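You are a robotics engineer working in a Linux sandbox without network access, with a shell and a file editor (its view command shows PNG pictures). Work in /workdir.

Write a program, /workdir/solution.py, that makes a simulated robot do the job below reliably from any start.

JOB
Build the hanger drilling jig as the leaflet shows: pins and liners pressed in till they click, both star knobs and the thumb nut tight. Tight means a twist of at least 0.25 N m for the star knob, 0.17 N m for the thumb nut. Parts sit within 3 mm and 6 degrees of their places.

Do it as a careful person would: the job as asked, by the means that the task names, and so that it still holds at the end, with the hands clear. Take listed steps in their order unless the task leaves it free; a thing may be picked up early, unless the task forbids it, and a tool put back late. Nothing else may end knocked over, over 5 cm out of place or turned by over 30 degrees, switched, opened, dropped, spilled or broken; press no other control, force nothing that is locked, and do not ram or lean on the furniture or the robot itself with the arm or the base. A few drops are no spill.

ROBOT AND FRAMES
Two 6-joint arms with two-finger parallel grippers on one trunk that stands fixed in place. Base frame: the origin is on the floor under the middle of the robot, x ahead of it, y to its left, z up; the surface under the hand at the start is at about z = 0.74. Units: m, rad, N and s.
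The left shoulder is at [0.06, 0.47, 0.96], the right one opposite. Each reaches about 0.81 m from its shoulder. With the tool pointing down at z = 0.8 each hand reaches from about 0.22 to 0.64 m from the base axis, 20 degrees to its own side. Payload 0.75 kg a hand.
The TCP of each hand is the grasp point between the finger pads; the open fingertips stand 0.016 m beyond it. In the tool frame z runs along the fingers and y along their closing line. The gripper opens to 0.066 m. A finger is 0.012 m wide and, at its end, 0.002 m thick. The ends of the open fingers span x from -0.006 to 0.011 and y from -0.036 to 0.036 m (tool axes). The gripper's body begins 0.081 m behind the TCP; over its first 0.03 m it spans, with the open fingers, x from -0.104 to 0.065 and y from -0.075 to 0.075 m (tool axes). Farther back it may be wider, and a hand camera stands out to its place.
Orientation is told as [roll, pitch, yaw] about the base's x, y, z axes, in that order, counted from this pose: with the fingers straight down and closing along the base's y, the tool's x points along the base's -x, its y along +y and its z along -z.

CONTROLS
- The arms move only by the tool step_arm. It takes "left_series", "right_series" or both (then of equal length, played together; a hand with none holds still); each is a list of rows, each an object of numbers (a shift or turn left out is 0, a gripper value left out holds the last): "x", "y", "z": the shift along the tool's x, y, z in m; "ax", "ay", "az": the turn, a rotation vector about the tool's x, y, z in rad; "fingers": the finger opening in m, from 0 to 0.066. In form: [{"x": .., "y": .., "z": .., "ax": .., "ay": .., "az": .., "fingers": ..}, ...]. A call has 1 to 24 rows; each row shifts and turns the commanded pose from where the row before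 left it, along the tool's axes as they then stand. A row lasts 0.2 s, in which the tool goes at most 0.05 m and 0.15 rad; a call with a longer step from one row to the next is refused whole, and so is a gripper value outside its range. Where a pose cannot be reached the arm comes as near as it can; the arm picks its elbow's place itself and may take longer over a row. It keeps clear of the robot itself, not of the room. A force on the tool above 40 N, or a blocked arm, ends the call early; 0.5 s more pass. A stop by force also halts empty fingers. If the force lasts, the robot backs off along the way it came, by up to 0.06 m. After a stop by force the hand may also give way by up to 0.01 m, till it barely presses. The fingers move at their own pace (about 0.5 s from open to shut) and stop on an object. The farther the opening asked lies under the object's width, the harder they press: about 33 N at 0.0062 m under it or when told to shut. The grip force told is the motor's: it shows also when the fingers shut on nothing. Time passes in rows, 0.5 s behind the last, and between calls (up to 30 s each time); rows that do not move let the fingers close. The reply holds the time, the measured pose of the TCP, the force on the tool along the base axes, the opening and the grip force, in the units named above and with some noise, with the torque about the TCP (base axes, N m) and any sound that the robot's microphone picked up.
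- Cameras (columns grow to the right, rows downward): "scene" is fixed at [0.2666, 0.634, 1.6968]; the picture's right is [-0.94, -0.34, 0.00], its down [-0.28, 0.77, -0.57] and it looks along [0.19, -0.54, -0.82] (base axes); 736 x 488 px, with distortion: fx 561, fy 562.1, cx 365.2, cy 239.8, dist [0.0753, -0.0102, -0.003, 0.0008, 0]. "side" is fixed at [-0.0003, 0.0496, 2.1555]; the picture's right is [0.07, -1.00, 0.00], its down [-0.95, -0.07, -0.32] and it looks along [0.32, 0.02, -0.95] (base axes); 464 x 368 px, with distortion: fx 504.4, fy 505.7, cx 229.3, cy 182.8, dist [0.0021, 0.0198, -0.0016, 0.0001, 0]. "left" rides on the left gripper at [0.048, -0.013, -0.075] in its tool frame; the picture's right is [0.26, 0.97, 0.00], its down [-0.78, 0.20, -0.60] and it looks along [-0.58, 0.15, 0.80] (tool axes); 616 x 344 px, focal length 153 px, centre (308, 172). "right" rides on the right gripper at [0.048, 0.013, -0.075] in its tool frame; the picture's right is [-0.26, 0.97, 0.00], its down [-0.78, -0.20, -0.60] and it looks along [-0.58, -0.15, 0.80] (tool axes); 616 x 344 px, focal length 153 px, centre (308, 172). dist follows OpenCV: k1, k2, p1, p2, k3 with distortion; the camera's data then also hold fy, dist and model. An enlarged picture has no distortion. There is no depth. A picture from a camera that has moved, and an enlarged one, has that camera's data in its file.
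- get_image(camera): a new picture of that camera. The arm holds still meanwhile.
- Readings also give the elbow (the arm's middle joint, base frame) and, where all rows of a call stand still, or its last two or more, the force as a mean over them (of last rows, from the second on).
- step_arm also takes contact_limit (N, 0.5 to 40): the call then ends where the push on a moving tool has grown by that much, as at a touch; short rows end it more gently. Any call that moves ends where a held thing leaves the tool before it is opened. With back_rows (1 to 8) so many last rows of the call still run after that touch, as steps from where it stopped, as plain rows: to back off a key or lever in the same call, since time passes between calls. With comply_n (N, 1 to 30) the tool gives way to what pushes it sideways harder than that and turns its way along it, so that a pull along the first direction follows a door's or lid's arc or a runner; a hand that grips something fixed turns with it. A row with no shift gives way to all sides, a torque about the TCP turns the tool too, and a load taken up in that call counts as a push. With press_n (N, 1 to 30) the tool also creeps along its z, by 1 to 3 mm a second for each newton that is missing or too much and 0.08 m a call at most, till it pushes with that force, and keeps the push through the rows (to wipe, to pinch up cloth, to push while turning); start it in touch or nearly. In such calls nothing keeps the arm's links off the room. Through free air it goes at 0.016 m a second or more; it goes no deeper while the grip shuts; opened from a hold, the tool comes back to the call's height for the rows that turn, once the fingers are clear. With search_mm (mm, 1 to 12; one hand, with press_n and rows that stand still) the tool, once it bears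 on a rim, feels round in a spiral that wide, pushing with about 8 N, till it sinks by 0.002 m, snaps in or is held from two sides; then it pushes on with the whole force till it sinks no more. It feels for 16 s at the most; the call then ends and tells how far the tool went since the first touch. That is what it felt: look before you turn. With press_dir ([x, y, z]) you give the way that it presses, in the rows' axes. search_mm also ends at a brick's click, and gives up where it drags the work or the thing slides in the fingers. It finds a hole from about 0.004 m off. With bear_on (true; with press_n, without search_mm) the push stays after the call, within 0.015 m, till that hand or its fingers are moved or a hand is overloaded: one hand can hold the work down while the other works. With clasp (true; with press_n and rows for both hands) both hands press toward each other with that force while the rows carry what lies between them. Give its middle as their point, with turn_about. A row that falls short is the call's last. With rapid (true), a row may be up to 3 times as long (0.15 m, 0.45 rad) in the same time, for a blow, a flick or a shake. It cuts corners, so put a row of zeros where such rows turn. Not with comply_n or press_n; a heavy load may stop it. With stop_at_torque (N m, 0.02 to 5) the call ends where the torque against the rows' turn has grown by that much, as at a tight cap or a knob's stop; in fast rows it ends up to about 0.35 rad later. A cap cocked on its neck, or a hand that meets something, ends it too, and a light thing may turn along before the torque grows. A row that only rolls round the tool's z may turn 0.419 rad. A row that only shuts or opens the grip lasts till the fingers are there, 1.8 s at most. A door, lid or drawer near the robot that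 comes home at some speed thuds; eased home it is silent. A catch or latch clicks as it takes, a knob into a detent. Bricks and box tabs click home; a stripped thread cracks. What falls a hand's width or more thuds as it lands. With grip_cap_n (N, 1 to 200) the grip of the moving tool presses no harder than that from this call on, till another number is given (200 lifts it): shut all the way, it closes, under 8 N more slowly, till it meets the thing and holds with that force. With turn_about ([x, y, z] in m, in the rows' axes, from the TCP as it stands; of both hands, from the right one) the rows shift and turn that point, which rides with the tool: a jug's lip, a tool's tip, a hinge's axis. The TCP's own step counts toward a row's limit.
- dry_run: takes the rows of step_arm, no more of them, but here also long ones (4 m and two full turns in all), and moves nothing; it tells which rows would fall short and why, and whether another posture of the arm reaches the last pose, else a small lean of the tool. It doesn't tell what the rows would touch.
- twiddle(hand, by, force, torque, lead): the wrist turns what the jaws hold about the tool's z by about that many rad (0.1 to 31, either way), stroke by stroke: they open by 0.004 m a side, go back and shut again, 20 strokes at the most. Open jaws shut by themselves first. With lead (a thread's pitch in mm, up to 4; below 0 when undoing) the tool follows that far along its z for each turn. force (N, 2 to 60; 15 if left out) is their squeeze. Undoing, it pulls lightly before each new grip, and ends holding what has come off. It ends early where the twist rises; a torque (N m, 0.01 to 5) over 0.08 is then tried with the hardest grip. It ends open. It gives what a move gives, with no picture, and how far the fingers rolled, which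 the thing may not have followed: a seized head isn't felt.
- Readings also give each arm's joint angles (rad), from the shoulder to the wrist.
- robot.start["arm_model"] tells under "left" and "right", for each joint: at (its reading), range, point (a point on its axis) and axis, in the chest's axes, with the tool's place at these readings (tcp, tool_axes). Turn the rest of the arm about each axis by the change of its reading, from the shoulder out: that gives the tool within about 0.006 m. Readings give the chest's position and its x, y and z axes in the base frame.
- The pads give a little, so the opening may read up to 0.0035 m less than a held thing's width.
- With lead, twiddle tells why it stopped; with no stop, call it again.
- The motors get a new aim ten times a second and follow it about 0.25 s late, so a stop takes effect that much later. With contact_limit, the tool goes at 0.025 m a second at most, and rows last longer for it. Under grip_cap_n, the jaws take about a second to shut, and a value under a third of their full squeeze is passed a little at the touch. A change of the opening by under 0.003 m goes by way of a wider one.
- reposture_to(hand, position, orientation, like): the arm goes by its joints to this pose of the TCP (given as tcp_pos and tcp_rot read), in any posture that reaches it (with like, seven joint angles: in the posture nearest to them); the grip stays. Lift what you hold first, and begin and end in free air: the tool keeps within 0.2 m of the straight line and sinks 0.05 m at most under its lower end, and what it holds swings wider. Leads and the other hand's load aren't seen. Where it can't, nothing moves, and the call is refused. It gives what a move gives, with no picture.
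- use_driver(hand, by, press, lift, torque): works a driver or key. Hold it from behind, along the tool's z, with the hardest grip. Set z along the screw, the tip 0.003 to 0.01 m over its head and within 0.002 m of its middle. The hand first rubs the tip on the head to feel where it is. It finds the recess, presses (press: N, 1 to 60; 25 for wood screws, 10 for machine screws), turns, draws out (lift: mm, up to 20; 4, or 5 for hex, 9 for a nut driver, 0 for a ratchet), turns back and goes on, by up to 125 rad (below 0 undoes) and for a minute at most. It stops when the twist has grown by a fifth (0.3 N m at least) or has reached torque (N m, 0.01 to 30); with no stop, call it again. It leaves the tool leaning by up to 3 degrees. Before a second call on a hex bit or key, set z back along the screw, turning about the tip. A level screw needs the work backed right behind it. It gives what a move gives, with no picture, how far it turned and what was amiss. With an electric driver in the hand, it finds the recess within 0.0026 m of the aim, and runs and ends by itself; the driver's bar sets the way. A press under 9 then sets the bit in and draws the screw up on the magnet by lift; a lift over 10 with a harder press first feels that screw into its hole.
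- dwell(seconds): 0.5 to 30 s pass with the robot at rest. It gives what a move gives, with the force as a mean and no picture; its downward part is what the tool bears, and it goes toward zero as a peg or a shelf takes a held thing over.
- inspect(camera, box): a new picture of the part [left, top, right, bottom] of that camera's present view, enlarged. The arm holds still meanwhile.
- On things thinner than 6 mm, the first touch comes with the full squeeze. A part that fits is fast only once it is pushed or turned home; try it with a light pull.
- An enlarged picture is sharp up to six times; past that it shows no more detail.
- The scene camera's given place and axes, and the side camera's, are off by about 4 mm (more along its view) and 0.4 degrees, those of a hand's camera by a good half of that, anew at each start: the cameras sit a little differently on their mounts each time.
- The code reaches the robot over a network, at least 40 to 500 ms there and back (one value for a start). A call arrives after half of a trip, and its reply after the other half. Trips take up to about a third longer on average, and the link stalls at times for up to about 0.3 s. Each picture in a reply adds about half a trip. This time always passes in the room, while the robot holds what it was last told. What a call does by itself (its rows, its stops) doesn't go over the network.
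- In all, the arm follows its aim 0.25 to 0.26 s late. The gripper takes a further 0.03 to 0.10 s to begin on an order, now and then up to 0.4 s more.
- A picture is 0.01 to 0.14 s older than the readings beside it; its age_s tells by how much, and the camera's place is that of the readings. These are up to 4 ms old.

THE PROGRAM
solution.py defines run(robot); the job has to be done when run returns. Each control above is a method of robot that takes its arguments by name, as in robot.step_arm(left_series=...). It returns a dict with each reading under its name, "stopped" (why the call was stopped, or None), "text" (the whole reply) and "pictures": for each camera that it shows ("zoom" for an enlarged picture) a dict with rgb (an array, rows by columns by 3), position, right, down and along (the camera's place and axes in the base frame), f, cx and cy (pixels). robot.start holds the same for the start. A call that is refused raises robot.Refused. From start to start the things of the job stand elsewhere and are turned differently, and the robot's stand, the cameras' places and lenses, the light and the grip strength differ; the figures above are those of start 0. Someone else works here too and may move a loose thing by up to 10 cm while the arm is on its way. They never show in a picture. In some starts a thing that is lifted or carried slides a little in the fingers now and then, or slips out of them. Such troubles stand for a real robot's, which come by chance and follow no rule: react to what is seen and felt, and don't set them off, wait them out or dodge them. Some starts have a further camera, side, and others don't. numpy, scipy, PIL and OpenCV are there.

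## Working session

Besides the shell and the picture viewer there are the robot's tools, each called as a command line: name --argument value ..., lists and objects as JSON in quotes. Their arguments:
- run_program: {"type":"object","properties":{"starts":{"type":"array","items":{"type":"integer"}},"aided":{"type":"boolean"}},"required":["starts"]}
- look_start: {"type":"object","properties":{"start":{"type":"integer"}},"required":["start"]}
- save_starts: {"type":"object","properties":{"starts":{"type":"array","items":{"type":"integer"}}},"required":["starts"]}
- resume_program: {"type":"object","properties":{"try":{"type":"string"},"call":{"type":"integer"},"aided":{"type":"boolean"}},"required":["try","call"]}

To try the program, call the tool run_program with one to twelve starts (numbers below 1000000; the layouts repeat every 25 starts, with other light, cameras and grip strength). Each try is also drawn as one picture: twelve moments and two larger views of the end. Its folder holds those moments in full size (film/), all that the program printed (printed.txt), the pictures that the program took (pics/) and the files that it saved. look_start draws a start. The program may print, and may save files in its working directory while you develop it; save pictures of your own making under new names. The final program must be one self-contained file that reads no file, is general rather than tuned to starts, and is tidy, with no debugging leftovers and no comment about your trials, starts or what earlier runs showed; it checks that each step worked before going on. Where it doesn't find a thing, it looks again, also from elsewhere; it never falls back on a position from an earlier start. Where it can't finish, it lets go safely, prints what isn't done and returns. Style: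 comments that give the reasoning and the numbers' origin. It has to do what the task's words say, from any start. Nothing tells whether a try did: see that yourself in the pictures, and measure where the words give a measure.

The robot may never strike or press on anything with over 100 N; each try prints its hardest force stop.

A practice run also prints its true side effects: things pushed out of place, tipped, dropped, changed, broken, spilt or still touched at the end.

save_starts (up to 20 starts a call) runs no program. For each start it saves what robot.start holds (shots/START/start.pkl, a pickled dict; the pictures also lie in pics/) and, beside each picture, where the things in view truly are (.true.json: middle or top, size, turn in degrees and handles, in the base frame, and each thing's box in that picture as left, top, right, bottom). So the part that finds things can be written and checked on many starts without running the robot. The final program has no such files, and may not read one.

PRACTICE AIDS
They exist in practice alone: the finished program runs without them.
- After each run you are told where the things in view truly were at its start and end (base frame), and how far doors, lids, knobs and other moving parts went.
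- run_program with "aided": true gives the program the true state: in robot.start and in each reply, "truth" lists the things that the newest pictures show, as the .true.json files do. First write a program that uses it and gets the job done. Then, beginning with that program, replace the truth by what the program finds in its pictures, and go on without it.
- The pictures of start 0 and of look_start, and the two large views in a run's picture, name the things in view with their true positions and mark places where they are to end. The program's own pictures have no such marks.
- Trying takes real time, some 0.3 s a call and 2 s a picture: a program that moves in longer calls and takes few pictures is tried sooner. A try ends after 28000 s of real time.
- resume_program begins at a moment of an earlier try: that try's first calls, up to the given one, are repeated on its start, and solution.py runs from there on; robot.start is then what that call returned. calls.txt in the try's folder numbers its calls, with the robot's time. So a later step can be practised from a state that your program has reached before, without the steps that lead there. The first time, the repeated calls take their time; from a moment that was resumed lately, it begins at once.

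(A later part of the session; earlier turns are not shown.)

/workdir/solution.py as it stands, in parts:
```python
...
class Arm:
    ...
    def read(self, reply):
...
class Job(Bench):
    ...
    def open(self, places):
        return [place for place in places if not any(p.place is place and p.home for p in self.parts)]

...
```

```bash
cd /workdir; ls; wc -l src/*; cat dev/build.py; cat dev/x11.py; cat dev/fake.py | head -50
```

```text
dev
pics
runs
shots
solution.py
src
src_bak1
src_bak2
src_bak3
src_bak4
src_bak5
start0
    87 src/a_geom.py
   155 src/b_shapes.py
   157 src/c_parts.py
   187 src/d_vision.py
   314 src/e_arm.py
    89 src/f_room.py
   126 src/g_setup.py
   131 src/h_plan.py
   226 src/i_fit.py
   209 src/j_find.py
   596 src/k_job.py
  2277 total
import sys,glob,re
def text(extra=(),debug=True,upto='z'):
    s=''.join(open(f).read() for f in sorted(glob.glob('/workdir/src/[a-y]_*.py')) if f.split('/')[-1][0]<=upto)
    s+=''.join('\n'+open(f).read() for f in extra)
    if not debug:
        s=re.sub(r'(?ms)^[ ]*#DBG\{\n.*?^[ ]*#DBG\}\n','',s)
        s=''.join(l for l in s.splitlines(True) if '#DBG' not in l)
    return s
if __name__=='__main__':
    a=sys.argv[1:]
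    s=text([x for x in a if x!='final'],'final' not in a)
    compile(s,'solution.py','exec'); open('/workdir/solution.py','w').write(s); print(len(s.splitlines()),'lines')
def truly(arm, kind, goal, fresh=False):
    if fresh and arm.robot.start.get('truth'): arm.robot.get_image(camera=arm.name)
    th = [t for t in arm.robot.last.get('truth', []) if NAMES.get(t['name']) is kind]
    if th:
        t = min(th, key=lambda t: norm(np.array(t['centre']) - goal[:3, 3])); say('   truth', t['centre'], t['yaw'], t['tilt'])
class Spy:
    def __init__(self, robot): self.robot, self.start, self.Refused, self.last, self.n = robot, robot.start, robot.Refused, {}, 0
    def __getattr__(self, name):
        def call(**kw):
            self.n += 1
            if CLOCK[0] > 2000: raise SystemError('dev time cap')
            r = getattr(self.robot, name)(**kw)
            if r.get('truth'): self.last = r; note('truth', things=r['truth'])
            return r
        return call
_run = run
def run(robot):
    try: _run(Spy(robot))
    except SystemError as e: print(e)
    finally: dump()
NAMES = {'stop pin': PIN, 'thick washer': WASHER, 'brass liner': LINER, 'drill bushing': BUSHING, 'thumb nut': NUT,
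         'star knob': KNOB, 'keeper bar': KEEPER, 'riser block': RISER, 'backing strip': STRIP, 'guide plate': PLATE}
def true_pose(t, yaw=None):
    k = NAMES[t['name']]
    yaw = t['yaw'] + 90 * (k.ways == 2) - 90 * (k.ways == 5) if yaw is None else yaw
    return pose(t['centre']) @ turn(Z, yaw * DEG) @ turn(Y, t['tilt'] * DEG) @ shift(*-k.middle)
```

```bash
cd /workdir; python3 dev/build.py final; wc solution.py; python3 -c "import ast;ast.parse(open('solution.py').read())"; grep -n "DBG\|open(\|pickle\|truth\|start [0-9]\|layout\|trial\|earlier run" solution.py | head -30; grep -n "^import\|^from" solution.py; grep -n "print(" solution.py
```

```text
2197 lines
  2197  15355 111948 solution.py
2123:        places = self.open(self.step)
2172:    def open(self, places):
2196:    undone = [place.kind.name for place in job.open(PLACES)]
8:import functools
9:import itertools
10:import re
12:import cv2
13:import numpy as np
14:from numpy.linalg import inv, norm
15:from scipy.ndimage import binary_erosion, gaussian_filter
16:from scipy.optimize import least_squares
17:from scipy.spatial import ConvexHull
18:from scipy.spatial.transform import Rotation
2161:                print(f'Trying again: {mishap}.')
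2185:                print(f'While clearing away: {trouble}.')
2194:        print(f'Giving up: {trouble}.')
2197:    print('Not done: ' + ', '.join(undone) + '.' if undone else 'The jig is built.')
```

```bash
cd /workdir; sed -n 1,560p solution.py
```

```text
"""Builds the hanger drilling jig.

The arms read their own pose some millimetres and degrees wrong, so each first calibrates itself
against the jig's base with its hand camera. Every thing is a small solid model whose outline is
fitted to the edges in a picture. That finds the parts, tells how a part sits in the fingers and
checks that it has come to its place. Poses are 4 x 4 matrices, in metres; sizes are given in mm.
"""
import functools
import itertools
import re

import cv2
import numpy as np
from numpy.linalg import inv, norm
from scipy.ndimage import binary_erosion, gaussian_filter
from scipy.optimize import least_squares
from scipy.spatial import ConvexHull
from scipy.spatial.transform import Rotation

MM = 1e-3
DEG = np.pi / 180
TABLE = 0.74
X, Y, Z = 0, 1, 2


# ---------------------------------------------------------------- poses

def pose(place=(0, 0, 0), axes=np.eye(3)):
    T = np.eye(4)
    T[:3, :3], T[:3, 3] = axes, place
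    return T


def shift(x=0, y=0, z=0):
    return pose((x, y, z))


def turn(axis, angle):
    """The turn about a coordinate axis; an array of angles gives an array of poses."""
    T = np.zeros(np.shape(angle) + (4, 4)) + np.eye(4)
    i, j = (axis + 1) % 3, (axis + 2) % 3
    T[..., i, i] = T[..., j, j] = np.cos(angle)
    T[..., j, i] = np.sin(angle)
    T[..., i, j] = -np.sin(angle)
    return T


def apply(T, points):
    return points @ np.swapaxes(T[..., :3, :3], -1, -2) + (T[:3, 3] if T.ndim == 2 else T[..., None, :3, 3])


def nudge(T, step):
    """T shifted by step[:3] and turned about its own origin by step[3:], along the outer axes."""
    return pose(T[:3, 3] + step[:3], cv2.Rodrigues(np.asarray(step[3:], float))[0] @ T[:3, :3])


def gap(A, B):
    """The step that nudges B to A."""
    return np.r_[A[:3, 3] - B[:3, 3], Rotation.from_matrix(A[:3, :3] @ B[:3, :3].T).as_rotvec()]


def between(A, B, pace):
    """Poses on the straight way from A to B, pace or 0.12 rad apart at the most."""
    step = gap(B, A)
    n = int(max(norm(step[:3]) / pace, norm(step[3:]) / 0.12)) + 1
    return [nudge(A, step * (k + 1) / n) for k in range(n)]


def spread(*mm_and_degrees):
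    return np.array(mm_and_degrees) * [MM, MM, MM, DEG, DEG, DEG]


def wrap(angle, period=2 * np.pi):
    return (angle + period / 2) % period - period / 2


def grid(*axes):
    return np.stack(np.meshgrid(*axes, indexing='ij'), -1)


DOWN = turn(Y, np.pi)


def leaning(yaw, lean):
    """The tool's axes with level jaws and the fingers leaning from straight down towards yaw."""
    return turn(Z, yaw) @ turn(Y, -lean) @ DOWN


# ---------------------------------------------------------------- solid models

class Box:
    def __init__(self, length, width, bottom, top, x=0, y=0):
        self.middle = np.array([x, y, (bottom + top) / 2]) * MM
        self.half = np.array([length, width, top - bottom]) * MM / 2

    def depth(self, points):
        """About how deep the points lie inside; negative outside."""
        d = self.half - np.abs(points - self.middle)
        return np.minimum(np.minimum(d[..., 0], d[..., 1]), d[..., 2])

    def creases(self):
        """For each edge: points on it, its direction and two directions across it."""
        for k in range(3):
            along, a, b = np.roll(np.eye(3), -k, 0)
            n = int(self.half[k] / MM + 1.3)
            line = np.outer((np.arange(n) + 0.5) / n * 2 - 1, along)
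            for i, j in itertools.product((-1, 1), repeat=2):
                yield np.broadcast_arrays(self.middle + (line + i * a + j * b) * self.half, along, a, b)

    def limbs(self, eye):
        return []


class Rod:
    """An upright cylinder with chamfers below and above; lobes make it a star of five."""

    def __init__(self, diameter, bottom, top, chamfers=(0, 0), x=0, y=0, lobes=0):
        r, (low, high) = diameter / 2, chamfers
        profile = [(r - low, bottom)] * (low > 0) + [(r, bottom + low), (r, top - high)]
        self.r, self.z = np.array(profile + [(r - high, top)] * (high > 0)).T * MM
        self.foot, self.lobes = np.array([x, y, 0]) * MM, lobes * MM
        a = np.linspace(0, 2 * np.pi, 121)
        self.rim = (x + 1j * y + (r + lobes * np.cos(5 * a)) * np.exp(1j * a)) * MM  # as complex numbers

    def depth(self, points):
        x, y, z = np.moveaxis(points - self.foot, -1, 0)
        r = np.interp(z, self.z, self.r)
        if self.lobes:
            r = r + self.lobes * np.cos(5 * np.arctan2(y, x))
        return np.minimum(r - np.hypot(x, y), np.minimum(z - self.z[0], self.z[-1] - z))

    def creases(self):
        n = 12 * int(self.r.max() / MM / 3 + 1.6)
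        a = np.arange(n)[:, None] * 2 * np.pi / n
        out, round_ = np.c_[np.cos(a), np.sin(a), 0 * a], np.c_[-np.sin(a), np.cos(a), 0 * a]
        for r, z in zip(self.r, self.z):
            r = r + self.lobes * np.cos(5 * a)
            along = round_ * r - out * 5 * self.lobes * np.sin(5 * a)
            yield np.broadcast_arrays(self.foot + out * r + [0, 0, z], along, out, np.eye(3)[Z])

    def limbs(self, eye):
        """Points on the upright lines where the wall turns away from the eye."""
        facing = (np.diff(self.rim) / (self.rim[1:] - eye[X] - 1j * eye[Y])).imag > 0
        low, high = self.z[self.r == self.r.max()]
        n = int((high - low) / MM / 1.5 + 0.8)
        heights = np.outer(low + (high - low) * (np.arange(n) + 0.5) / n, [0, 0, 1])
        return [heights + [p.real, p.imag, 0] for p in self.rim[:-1][facing != np.roll(facing, 1)]]


class Shape:
    """Bodies, less cuts, plus posts that stand in the cuts."""

    def __init__(self, bodies, cuts=(), posts=()):
        self.bodies, self.cuts, self.posts = bodies, cuts, posts
        creases = [c for b in (*bodies, *cuts, *posts) for c in b.creases()]
        points, along, a, b = map(np.vstack, zip(*creases))
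        # A crease is real where the solid fills neither none, half nor all of a ring round it.
        ring = (np.arange(8) + 0.5) * np.pi / 4
        inside = sum(self.depth(points + 0.3 * MM * (np.cos(t) * a + np.sin(t) * b)) > 0 for t in ring)
        self.points, self.along = points[inside % 4 > 0], along[inside % 4 > 0]
        self.low, self.high = self.points.min(0), self.points.max(0)

    def depth(self, points):
        d = np.max([b.depth(points) for b in self.bodies], 0)
        for b in self.cuts:
            d = np.minimum(d, -b.depth(points))
        for b in self.posts:
            d = np.maximum(d, b.depth(points))
        return d

    def edges(self, eye):
        points = np.vstack([self.points] + [p for b in (*self.bodies, *self.posts) for p in b.limbs(eye)])
        return points, np.vstack([self.along, np.tile([0, 0, 1], (len(points) - len(self.points), 1))])

    def hides(self, points, eye):
        """Which points lie behind the shape; each ray is sampled within the bounding box."""
        rays = eye - points + 1e-9
        a, b = (self.low - points) / rays, (self.high - points) / rays
        near, far = np.minimum(a, b).max(1).clip(0), np.maximum(a, b).min(1).clip(None, 1)
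        hidden = far > near
        if hidden.any():
            t = near[hidden, None] + (far - near)[hidden, None] * np.linspace(0.1, 1, 24) ** 2
            samples = points[hidden, None] + t[..., None] * rays[hidden, None]
            hidden[hidden] = (self.depth(samples) > 0.12 * MM).any(1)
        return hidden


class Silhouette:
    """A shape of which only the outer edges show."""

    def __init__(self, shape):
        self.shape, self.hides = shape, shape.hides

    def edges(self, eye):
        points, along = self.shape.edges(eye)
        across = np.cross(eye - points, along)
        across *= 0.6 * MM / norm(across, axis=1, keepdims=True)
        # On one side of an outer edge, the eye's ray misses the shape.
        outer = ~np.all([self.hides(p, eye) | self.hides(p, 2 * p - eye) for p in (points + across, points - across)], 0)
        return points[outer], along[outer]


class Group:
    """Shapes with their poses, taken as one rigid thing."""

    def __init__(self, members):
        self.members = members

    def edges(self, eye):
        found = [(s.edges(apply(inv(T), eye)), T) for s, T in self.members]
        return (np.vstack([apply(T, points) for (points, _), T in found]),
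                np.vstack([along @ T[:3, :3].T for (_, along), T in found]))

    def hides(self, points, eye):
        hidden = np.zeros(len(points), bool)
        for shape, T in self.members:
            back = inv(T)
            hidden[~hidden] = shape.hides(apply(back, points[~hidden]), apply(back, eye))
        return hidden


class Convex:
    def __init__(self, corners):
        self.planes = ConvexHull(corners).equations

    def hides(self, points, eye):
        a = points @ self.planes[:, :3].T + self.planes[:, 3]
        b = self.planes[:, :3] @ eye + self.planes[:, 3]
        t = a / (a - b + 1e-12)
        return np.where(b < a, t, 0).max(1).clip(0) < np.where(b > a, t, 1).min(1).clip(None, 1)


def finger_shapes(opening):
    """The fingers in the tool's frame, a little too large, as what blocks the hand camera's view."""
    sections = [(-2.5, 12.5, -1.5, 4.5, 17), (-22, 23, 3, 28, -38), (-29, 31, 4, 30, -52), (-29, 31, 4, 30, -70)]
    shapes = []
    for side in (-1, 1):
        rings = [np.array([(x, side * (opening / 2 / MM + y), z) for x in (x0, x1) for y in (y0, y1)]) * MM
                 for x0, x1, y0, y1, z in sections]
        shapes += [(Convex(np.vstack(piece)), np.eye(4)) for piece in (rings[:2], rings[1:])]
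    return Group(shapes)


# ---------------------------------------------------------------- the kit, as measured in close-up pictures

def skin(shape, step=1.5 * MM):
    """Points all over a shape's surface."""
    points = grid(*(np.linspace(a + 1e-4, b - 1e-4, int((b - a) / step) + 2) for a, b in zip(shape.low, shape.high)))
    inside = np.array([shape.depth(layer) > 0 for layer in points])
    return points[inside & ~binary_erosion(inside)]


def core(shape, count=120):
    """Some points well inside a shape."""
    points = np.random.default_rng(0).uniform(shape.low, shape.high, (50 * count, 3))
    return points[shape.depth(points) > 2 * MM][:count]


class Kind:
    """A sort of part, upright, with its origin under its middle.

    ways: in how many turns about its axis it looks the same (0: it is round).
    grips: where the pads may take it, best first: (height, width, poses of the closing line from y).
        The last ones only serve to shift or turn over one that lies awkwardly.
    rests: how else it can lie on a table, as turns (axis, degrees).
    tips: such turns from which it falls upright when it is let go.
    reversible: it looks the same upside down.
    weight: in N, for the sag of the arm; the heavy ones are reckoned as aluminium.
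    dark: only its silhouette shows from afar.
    proud: how far over its seat it may be let go, to be pushed home with the fingertips.
    """

    def __init__(self, name, colour, shape, ways=0, grips=(), rests=(), reversible=False, weight=0.4, tips=(),
                 dark=False, proud=0):
        self.name, self.colour, self.shape, self.ways, self.grips = name, colour, shape, ways, grips
        self.skin, self.core, self.weight, self.proud = skin(shape), core(shape), weight, proud
        self.looks = Silhouette(shape) if dark else shape
        self.middle = np.array([0, 0, shape.high[2] / 2])
        self.radius = norm(shape.points - self.middle, axis=1).max()
        self.rests = [self.tipped(*rest) for rest in [(X, 0), *rests]]
        self.tips = [self.tipped(*tip) for tip in tips]
        tilts = range(15, max([60] + [angle for _, angle in rests]), 15)
        rolls = {2: (0, 90), 5: (0, 36)}.get(ways, [0])
        self.leans = [self.tipped(Y, angle, roll) for roll in rolls for angle in tilts]
        spins = turn(Z, np.arange(ways or 72) * 2 * np.pi / (ways or 72))
        self.fine_twins = np.vstack([spins] + reversible * [spins @ shift(*2 * self.middle) @ turn(X, np.pi)])
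        self.twins = self.fine_twins[::1 if ways else 3]

    def tipped(self, axis, degrees, roll=0):
        """The pose, turned so, with the middle over the origin and the lowest point level with it."""
        T = turn(axis, degrees * DEG) @ turn(Z, roll * DEG) @ shift(*-self.middle)
        return shift(z=-apply(T, self.shape.points)[:, 2].min()) @ T

    def topples(self, T):
        return np.isclose(T[..., 2, 2, None], [tip[2, 2] for tip in self.tips]).any(-1)


BOTH = (-1, 1)
BASE = Kind('base', 'grey', Shape(
    [Box(170, 230, 0.5, 17.6)] + [Rod(8, 17, 18.5, x=i * 73, y=j * 103) for i in BOTH for j in BOTH],
    [Box(131.5, 41.3, 6, 17.6), Box(34, 74, 6, 17.6)] + [Box(61.6, 27.6, 15, 17.6, y=j * 85) for j in BOTH]
    + [Rod(10, 3, 17.6, x=70, y=j * 45) for j in BOTH],
    [Rod(9.8, 10, 92.5, (0, 1), y=j * 85) for j in BOTH]))
RACK = Kind('rack', 'wood', Shape(
    [Box(165, 105, 0.4, 23.3)], [Rod(d, 3, 23.3, x=x, y=j * 31) for x, d in ((-60, 21), (0, 14.5), (60, 10)) for j in BOTH]), 1)

ACROSS = [np.eye(4)]
ENDWISE = [turn(X, k * np.pi / 2) for k in BOTH]
ASIDE = [shift(2.5 * MM)]  # a little off the axis, where the fingertips would else touch something
ASKEW = [turn(X, k * 22 * DEG) for k in BOTH]  # out of square, for a bar that lies crosswise at the end of the reach


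def off_centre(mm):
    return [shift(k * mm * MM) for k in BOTH]


PIN = Kind('stop pin', 'grey', Shape([Rod(10, 0, 11.5, (1, 0)), Rod(16, 11.5, 40, (0.6, 1.5))]),
           0, [(29, 16, ACROSS), (22, 16, ACROSS), (29, 16, ASIDE), (35, 16, ACROSS), (38, 16, ACROSS + ASIDE),
               (20, 40, [ASIDE[0] @ ENDWISE[0]]), (4, 10, ACROSS)], [(Y, 90), (Y, 180)], proud=5 * MM)
STRIP = Kind('backing strip', 'wood', Shape([Box(130, 39.8, 0.4, 11.6)]),
             2, [(7, 40, ACROSS), (8.5, 40, ACROSS), (6, 12, ENDWISE), (8, 40, off_centre(25)), (8, 40, off_centre(50))],
             [(X, 90)], True, tips=[(X, 66)])
RISER = Kind('riser', 'blue', Shape([Box(60, 26, 0, 47.8)], [Rod(11.6, 0, 47.8)]),
             2, [(35, 26, ACROSS), (24, 26, ACROSS), (24, 48, ENDWISE), (43, 26, ACROSS), (43, 26, off_centre(16)),
                 (42, 30, ASKEW)], [(X, 90), (Y, 90)], True, 1.9)
# The plate hangs level from its own stud, which the jaws can take from any side.
PLATE = Kind('guide plate', 'red', Shape(
    [Box(50, 200, 0.3, 11.6), Box(140, 50, 0.3, 11.6)],
    [Box(41.3, 21.2, 9, 11.6)] + [Rod(11, 0.3, 11.6, y=j * 85) for j in BOTH] + [Rod(20, 0.3, 11.6, x=j * 45) for j in BOTH],
    [Rod(5.4, 9, 35.8, (0, 0.6))]), 2, [(22, 6, turn(Z, np.arange(0, 180, 15) * DEG))], weight=4.3)
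WASHER = Kind('washer', 'grey', Shape([Rod(25, 0, 8, (0.7, 0.7))], [Rod(10.8, 0, 8)]),
              0, [(6.5, 25, ACROSS), (8.3, 25, ACROSS), (4, 25, ACROSS), (4, 8, [shift(8 * MM) @ ENDWISE[0]])], [(Y, 90)], True)
# A star knob is held between a lobe and the hollow opposite.
KNOB = Kind('star knob', 'grey', Shape([Rod(21.8, 0, 15.7), Rod(38.3, 15.7, 28, (0, 3.3), lobes=1.85)]),
            5, [(20.5, 38.5, [shift(1.8 * MM) @ turn(Z, k * np.pi / 2) for k in BOTH]), (6, 22, ACROSS), (14, 28, ENDWISE[:1])],
            [(Y, -90), (Y, 90), (Y, -62), (Y, 180)], dark=True)
LINER = Kind('liner', 'yellow', Shape([Rod(19.9, 0, 12.2, (0.8, 0)), Rod(26, 12.2, 19.7, (0, 0.7))], [Rod(14.3, 0, 19.7)]),
             0, [(18.5, 26, ACROSS), (20.3, 26, ACROSS), (16, 26, ACROSS), (20.3, 26, ASIDE), (3, 20, ACROSS),
                 (10, 20, ENDWISE[:1]), (10, 29, [shift(y=1.5 * MM) @ turn(X, 40 * DEG)])],
             [(Y, 90), (Y, 76), (Y, 180)])
BUSHING = Kind('bushing', 'grey', Shape(
    [Rod(14.1, 0, 19.3, (0.8, 0)), Rod(32, 19.3, 23, (0, 0.7)), Rod(23.8, 23, 37, (0, 0.7))], [Rod(9, 0, 37)]),
    0, [(31.5, 24, ACROSS), (21, 32, ACROSS), (35, 24, ACROSS), (31.5, 24, ASIDE), (6, 14, ACROSS),
        (18.5, 41, [shift(y=2.5 * MM) @ turn(X, 63 * DEG)])], [(Y, 106), (Y, 65), (Y, 180)])
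KEEPER = Kind('keeper bar', 'yellow', Shape([Box(39.7, 20, 0, 16.1), Box(64, 20, 16.1, 20.9)], [Rod(7.1, 0, 20.9)]),
              2, [(13, 20, ACROSS), (10.5, 21, ENDWISE), (4, 40, [shift(y=k * 4.5 * MM) @ turn(Z, np.pi / 2) for k in BOTH]),
                  (17, 20, off_centre(12)), (18, 20, off_centre(25)), (4, 20, off_centre(12)), (15, 24, ASKEW)],
              [(X, 90), (Y, 180)], tips=[(X, 28)])
NUT = Kind('thumb nut', 'yellow', Shape([Rod(18.5, 0, 8), Rod(25, 8, 17.8, (0, 0.7))], [Rod(6.4, 0, 17.8)]),
           0, [(13, 25, ACROSS), (15, 25, ACROSS), (8.5, 25, ACROSS), (9, 18, ENDWISE[:1]),
               (9, 28, [shift(y=1.5 * MM) @ turn(X, 39 * DEG)]), (1.5, 18.5, ACROSS)],
           [(Y, 90), (Y, 68), (Y, 180)])
KINDS = [PIN, STRIP, RISER, PLATE, WASHER, KNOB, LINER, BUSHING, KEEPER, NUT]


class Place:
    """Where a part belongs on its holder. It goes the last depth (mm) down a hole or a stud."""

    def __init__(self, kind, holder, x, y, z, depth):
        self.kind, self.holder, self.T, self.depth = kind, holder, shift(x * MM, y * MM, z * MM), depth * MM


# The leaflet's steps in their order. The base's studs end 93.5 mm over the table, the risers at
# 64 mm and the plate at 76 mm; the plate's own stud ends 35.8 mm over its underside.
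STEPS = [[Place(PIN, BASE, 70, j * 45, 6.2, 11.5) for j in BOTH],
         [Place(STRIP, BASE, 0, 0, 6, 11.5)],
         [Place(RISER, BASE, 0, j * 85, 15, 78.5) for j in BOTH],
         [Place(PLATE, BASE, 0, 0, 64, 29.5)],
         [Place(WASHER, BASE, 0, j * 85, 76, 17.5) for j in BOTH],
         [Place(KNOB, BASE, 0, j * 85, 84, 9.5) for j in BOTH],
         [Place(LINER, PLATE, j * 45, 0, -0.4, 12.2) for j in BOTH],
         [Place(BUSHING, PLATE, j * 45, 0, 0.8, 19.3) for j in BOTH],
         [Place(KEEPER, PLATE, 0, 0, 9, 26.8)],
         [Place(NUT, PLATE, 0, 0, 29.9, 5.9)]]
PLACES = sum(STEPS, [])
PRESSED = (PIN, LINER)
# The threads are M10 and M6: the pitch, the twist (N m) that the job calls tight, and how far
# under its width the part is gripped while it runs down (about 5 N a millimetre).
SCREWED = {KNOB: (1.5 * MM, 0.25, 2.5 * MM), NUT: (1 * MM, 0.17, 5 * MM)}


class Part:
    """place: where it has been put in. home: it is also down, clicked or tight."""

    def __init__(self, kind, T):
        self.kind, self.T, self.place, self.home, self.lost, self.tamped = kind, T, None, False, False, 0

    @property
    def middle(self):
        return apply(self.T, self.kind.middle)

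    @property
    def top(self):
        return apply(self.T, 2 * self.kind.middle)

    @property
    def skin(self):
        return apply(self.T, self.kind.skin)


# ---------------------------------------------------------------- fitting outlines to pictures

def disc(diameter):
    return cv2.getStructuringElement(cv2.MORPH_ELLIPSE, (int(diameter) | 1,) * 2)


def direction(normals):
    """Which of eight directions an edge has."""
    return np.rint(np.arctan2(normals[:, 1], normals[:, 0]) / np.pi * 8).astype(int) % 8


class View:
    """A picture without distortion, its camera's pose and the things that block its sight."""

    def __init__(self, picture):
        self.rgb, self.f = picture['rgb'], picture['f']
        self.centre = np.array([picture['cx'], picture['cy']]) - 0.5
        self.size = np.array(self.rgb.shape[1::-1])
        u, _, v = np.linalg.svd(np.transpose([picture[k] for k in ('right', 'down', 'along')]))
        self.T = pose(picture['position'], u @ v)
        self.blockers = []  # (shape, pose in the camera's frame)
        # In logarithms, an edge has the same strength in any light.
        self.log = cv2.GaussianBlur(np.log(self.rgb.astype(np.float32) + 25), (0, 0), 0.8)
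        self.maps, self.known = {}, np.zeros(self.rgb.shape[:2], np.uint8)  # known: a bit for each direction
        self.colours, self.q = None, None  # q: the joint angles at which a hand's camera took it

    def pixel(self, points):
        c = (points - self.T[:3, 3]) @ self.T[:3, :3]
        return self.f * c[..., :2] / np.maximum(c[..., 2:], 1e-3) + self.centre

    def sees(self, points, others=()):
        uv = self.pixel(points)
        seen = ((uv > 2) & (uv < self.size - 3)).all(-1)
        front = Group([(shape, self.T @ T) for shape, T in self.blockers] + list(others))
        seen[seen] = ~front.hides(points[seen], self.T[:3, 3])
        return seen

    def outline(self, shape, T, others=()):
        """The shape's visible edge points, with their pixels and the normals there."""
        points, along = shape.edges(apply(inv(T), self.T[:3, 3]))
        points, along = apply(T, points), along @ T[:3, :3].T
        seen = self.sees(points, [(shape, T), *others])
        points, along = points[seen], along[seen]
        uv = self.pixel(points)
        t = self.pixel(points + 1e-4 * along / norm(along, axis=1, keepdims=True)) - uv
        return points, uv, t[:, ::-1] * [-1, 1] / (norm(t, axis=1, keepdims=True) + 1e-9)

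    def slopes(self, points, normals, origin):
        """How far each edge point's pixel moves along its normal as the thing is nudged."""
        c = (points - self.T[:3, 3]) @ self.T[:3, :3]
        d = np.c_[normals, -(normals * c[:, :2]).sum(1) / c[:, 2]] * self.f / c[:, 2:] @ self.T[:3, :3].T
        return np.c_[d, np.cross(points - origin, d)]

    def edges_across(self, uv, normals, reach):
        """The strength (0 to 1) and offset of the edges met along each normal."""
        steps = np.arange(-reach - 2, reach + 3)
        line = 0
        for aside in (-1.5, 0, 1.5):
            at = (uv + aside * normals[:, ::-1] * [1, -1])[:, None] + steps[:, None] * normals[:, None]
            line = line + cv2.remap(self.log, at.astype(np.float32), None, cv2.INTER_LINEAR,
                                    borderMode=cv2.BORDER_REPLICATE) / 3
        change = (line[:, 2:] - line[:, :-2]) / 2
        grey = change.mean(-1)
        # Changes of colour count double: shadows make none.
        g = np.sqrt(grey ** 2 + 4 * ((change - grey[..., None]) ** 2).sum(-1))
        a, b, c = g[:, :-2], g[:, 1:-1], g[:, 2:]
        known = cv2.remap(self.known, np.float32(uv[:, None] + steps[2:-2, None] * normals[:, None]), None, cv2.INTER_NEAREST)
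        peak = (b > a) & (b >= c) & (known >> direction(normals)[:, None] & 1 == 0)
        offset = steps[2:-2] + np.where(peak, (a - c) / (2 * (a - 2 * b + c) - 1e-9), 0)
        return peak * b ** 2 / (b ** 2 + FAINT ** 2), offset

    def explain(self, shapes):
        """Keeps the edges of things that are known, to within a millimetre, from counting for others."""
        self.maps, self.known = {}, 0 * self.known
        points, uv, normals = self.outline(Group(shapes), np.eye(4)) if shapes else ((), (), ())
        for k in range(8 if len(points) else 0):
            drawn = np.zeros_like(self.known)
            drawn[tuple(np.rint(uv[(direction(normals) - k + 1) % 8 < 3]).astype(int).T[::-1])] = 1 << k
            self.known |= cv2.dilate(drawn, disc(3 + 2 * MM * self.f / np.median(norm(points - self.T[:3, 3], axis=1))))

    def edge_maps(self, cell):
        """Edge strength in eight directions, pooled over cells of that many pixels."""
        if cell not in self.maps:
            mix = np.float32([[1 / 3, 1 / 3, 1 / 3], [1.41, -1.41, 0], [0.82, 0.82, -1.63]])
            gx, gy = (cv2.Sobel(self.log, -1, *order, scale=1 / 8) @ mix.T for order in ((1, 0), (0, 1)))
            u, v = (gx * gx - gy * gy).sum(-1), 2 * (gx * gy).sum(-1)
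            strength, double_angle = np.hypot(u, v), np.arctan2(v, u)
            strength /= strength + FAINT ** 2
            maps = []
            for k in range(8):
                e = strength * np.maximum(np.cos(double_angle - k * np.pi / 4), 0) ** 2
                e = cv2.blur(e * (self.known >> k & 1 == 0), (2, 2))
                e = cv2.dilate(e, np.ones((cell | 1, cell | 1), np.uint8))[cell // 2::cell, cell // 2::cell]
                maps.append(np.pad(cv2.GaussianBlur(e, (0, 0), 0.6), 1))
            self.maps[cell] = np.array(maps)
        return self.maps[cell]

    def agreement(self, uv, normals, cell):
        """The pooled edge strength at these pixels; nothing outside the picture."""
        maps = self.edge_maps(cell)
        u, v = np.moveaxis(np.clip(uv / cell + 1, 0, np.array(maps.shape[:0:-1]) - 1).astype(int), -1, 0)
        return maps[direction(normals), v, u]


FAINT = 0.025  # an edge of this slope, in log brightness a pixel, counts half: about twice the grain


class Fit:
    """Draws a shape's outline onto the edges in the views, starting at T.

    sigma tells how far it may lie from prior (or T), along the given axes. score is the share of
    the outline that ends on an edge, and weight the inverse covariance of the pose.
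    """

    def __init__(self, views, shape, T, sigma, others=(), reaches=(12, 6, 4), prior=None, axes=np.eye(3)):
        prior = T if prior is None else prior
        frame = np.kron(np.eye(2), axes)
        belief = frame @ np.diag(sigma ** -2) @ frame.T
        self.T, self.score, self.weight, self.count = T, 0, belief, 0
        for reach in reaches:
            seen = [(view, *view.outline(shape, self.T, others)) for view in views]
            seen = [(view.slopes(points, normals, self.T[:3, 3]), *view.edges_across(uv, normals, reach))
                    for view, points, uv, normals in seen if len(points) >= 12]
            if not seen:
                return
            slopes, strength, offset = map(np.vstack, zip(*seen))
            step, strayed = np.zeros(6), gap(self.T, prior)
            # Each point is drawn to all edges near it at first, and in the end only to the nearest.
            for blur in np.geomspace(reach / 2, max(reach / 10, 0.8), 8):
                miss = offset - (slopes @ step)[:, None]
                pull = strength * np.exp(-miss ** 2 / (2 * blur ** 2))
                total = pull.sum(1)
                # Neighbouring points share their errors, so four count as one.
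                weighted = slopes.T * (total / (total + 0.3) / blur ** 2 / 4)
                self.weight = weighted @ slopes + belief
                force = weighted @ ((pull * miss).sum(1) / (total + 1e-9)) - belief @ (step + strayed)
                step = step + np.linalg.solve(self.weight, force)
            self.T = nudge(self.T, step)
        miss = offset - (slopes @ step)[:, None]
        self.score, self.count = (strength * np.exp(-miss ** 2 / (2 * 1.2 ** 2))).max(1).mean(), len(miss)

    @property
    def support(self):
        """How many points lie on edges, beyond the third that would by chance."""
        return (self.score - 0.3) * self.count


def sweep(views, shape, T, shifts, coarse, others=()):
    """How well the outline agrees with the edges for each shift of T, to within coarse metres."""
    total, count = np.zeros(len(shifts)), 0
    for view in views:
        points, _, normals = view.outline(shape, T, others)
        if len(points) >= 12:
            cell = int(np.clip(coarse * view.f / norm(points.mean(0) - view.T[:3, 3]), 2, 8))
            every = len(points) // 150 + 1
            points, normals = points[::every], normals[::every]
            total += view.agreement(view.pixel(points + shifts[:, None]), normals, cell).sum(1)
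            count += len(points)
    return total / max(count, 1)
```

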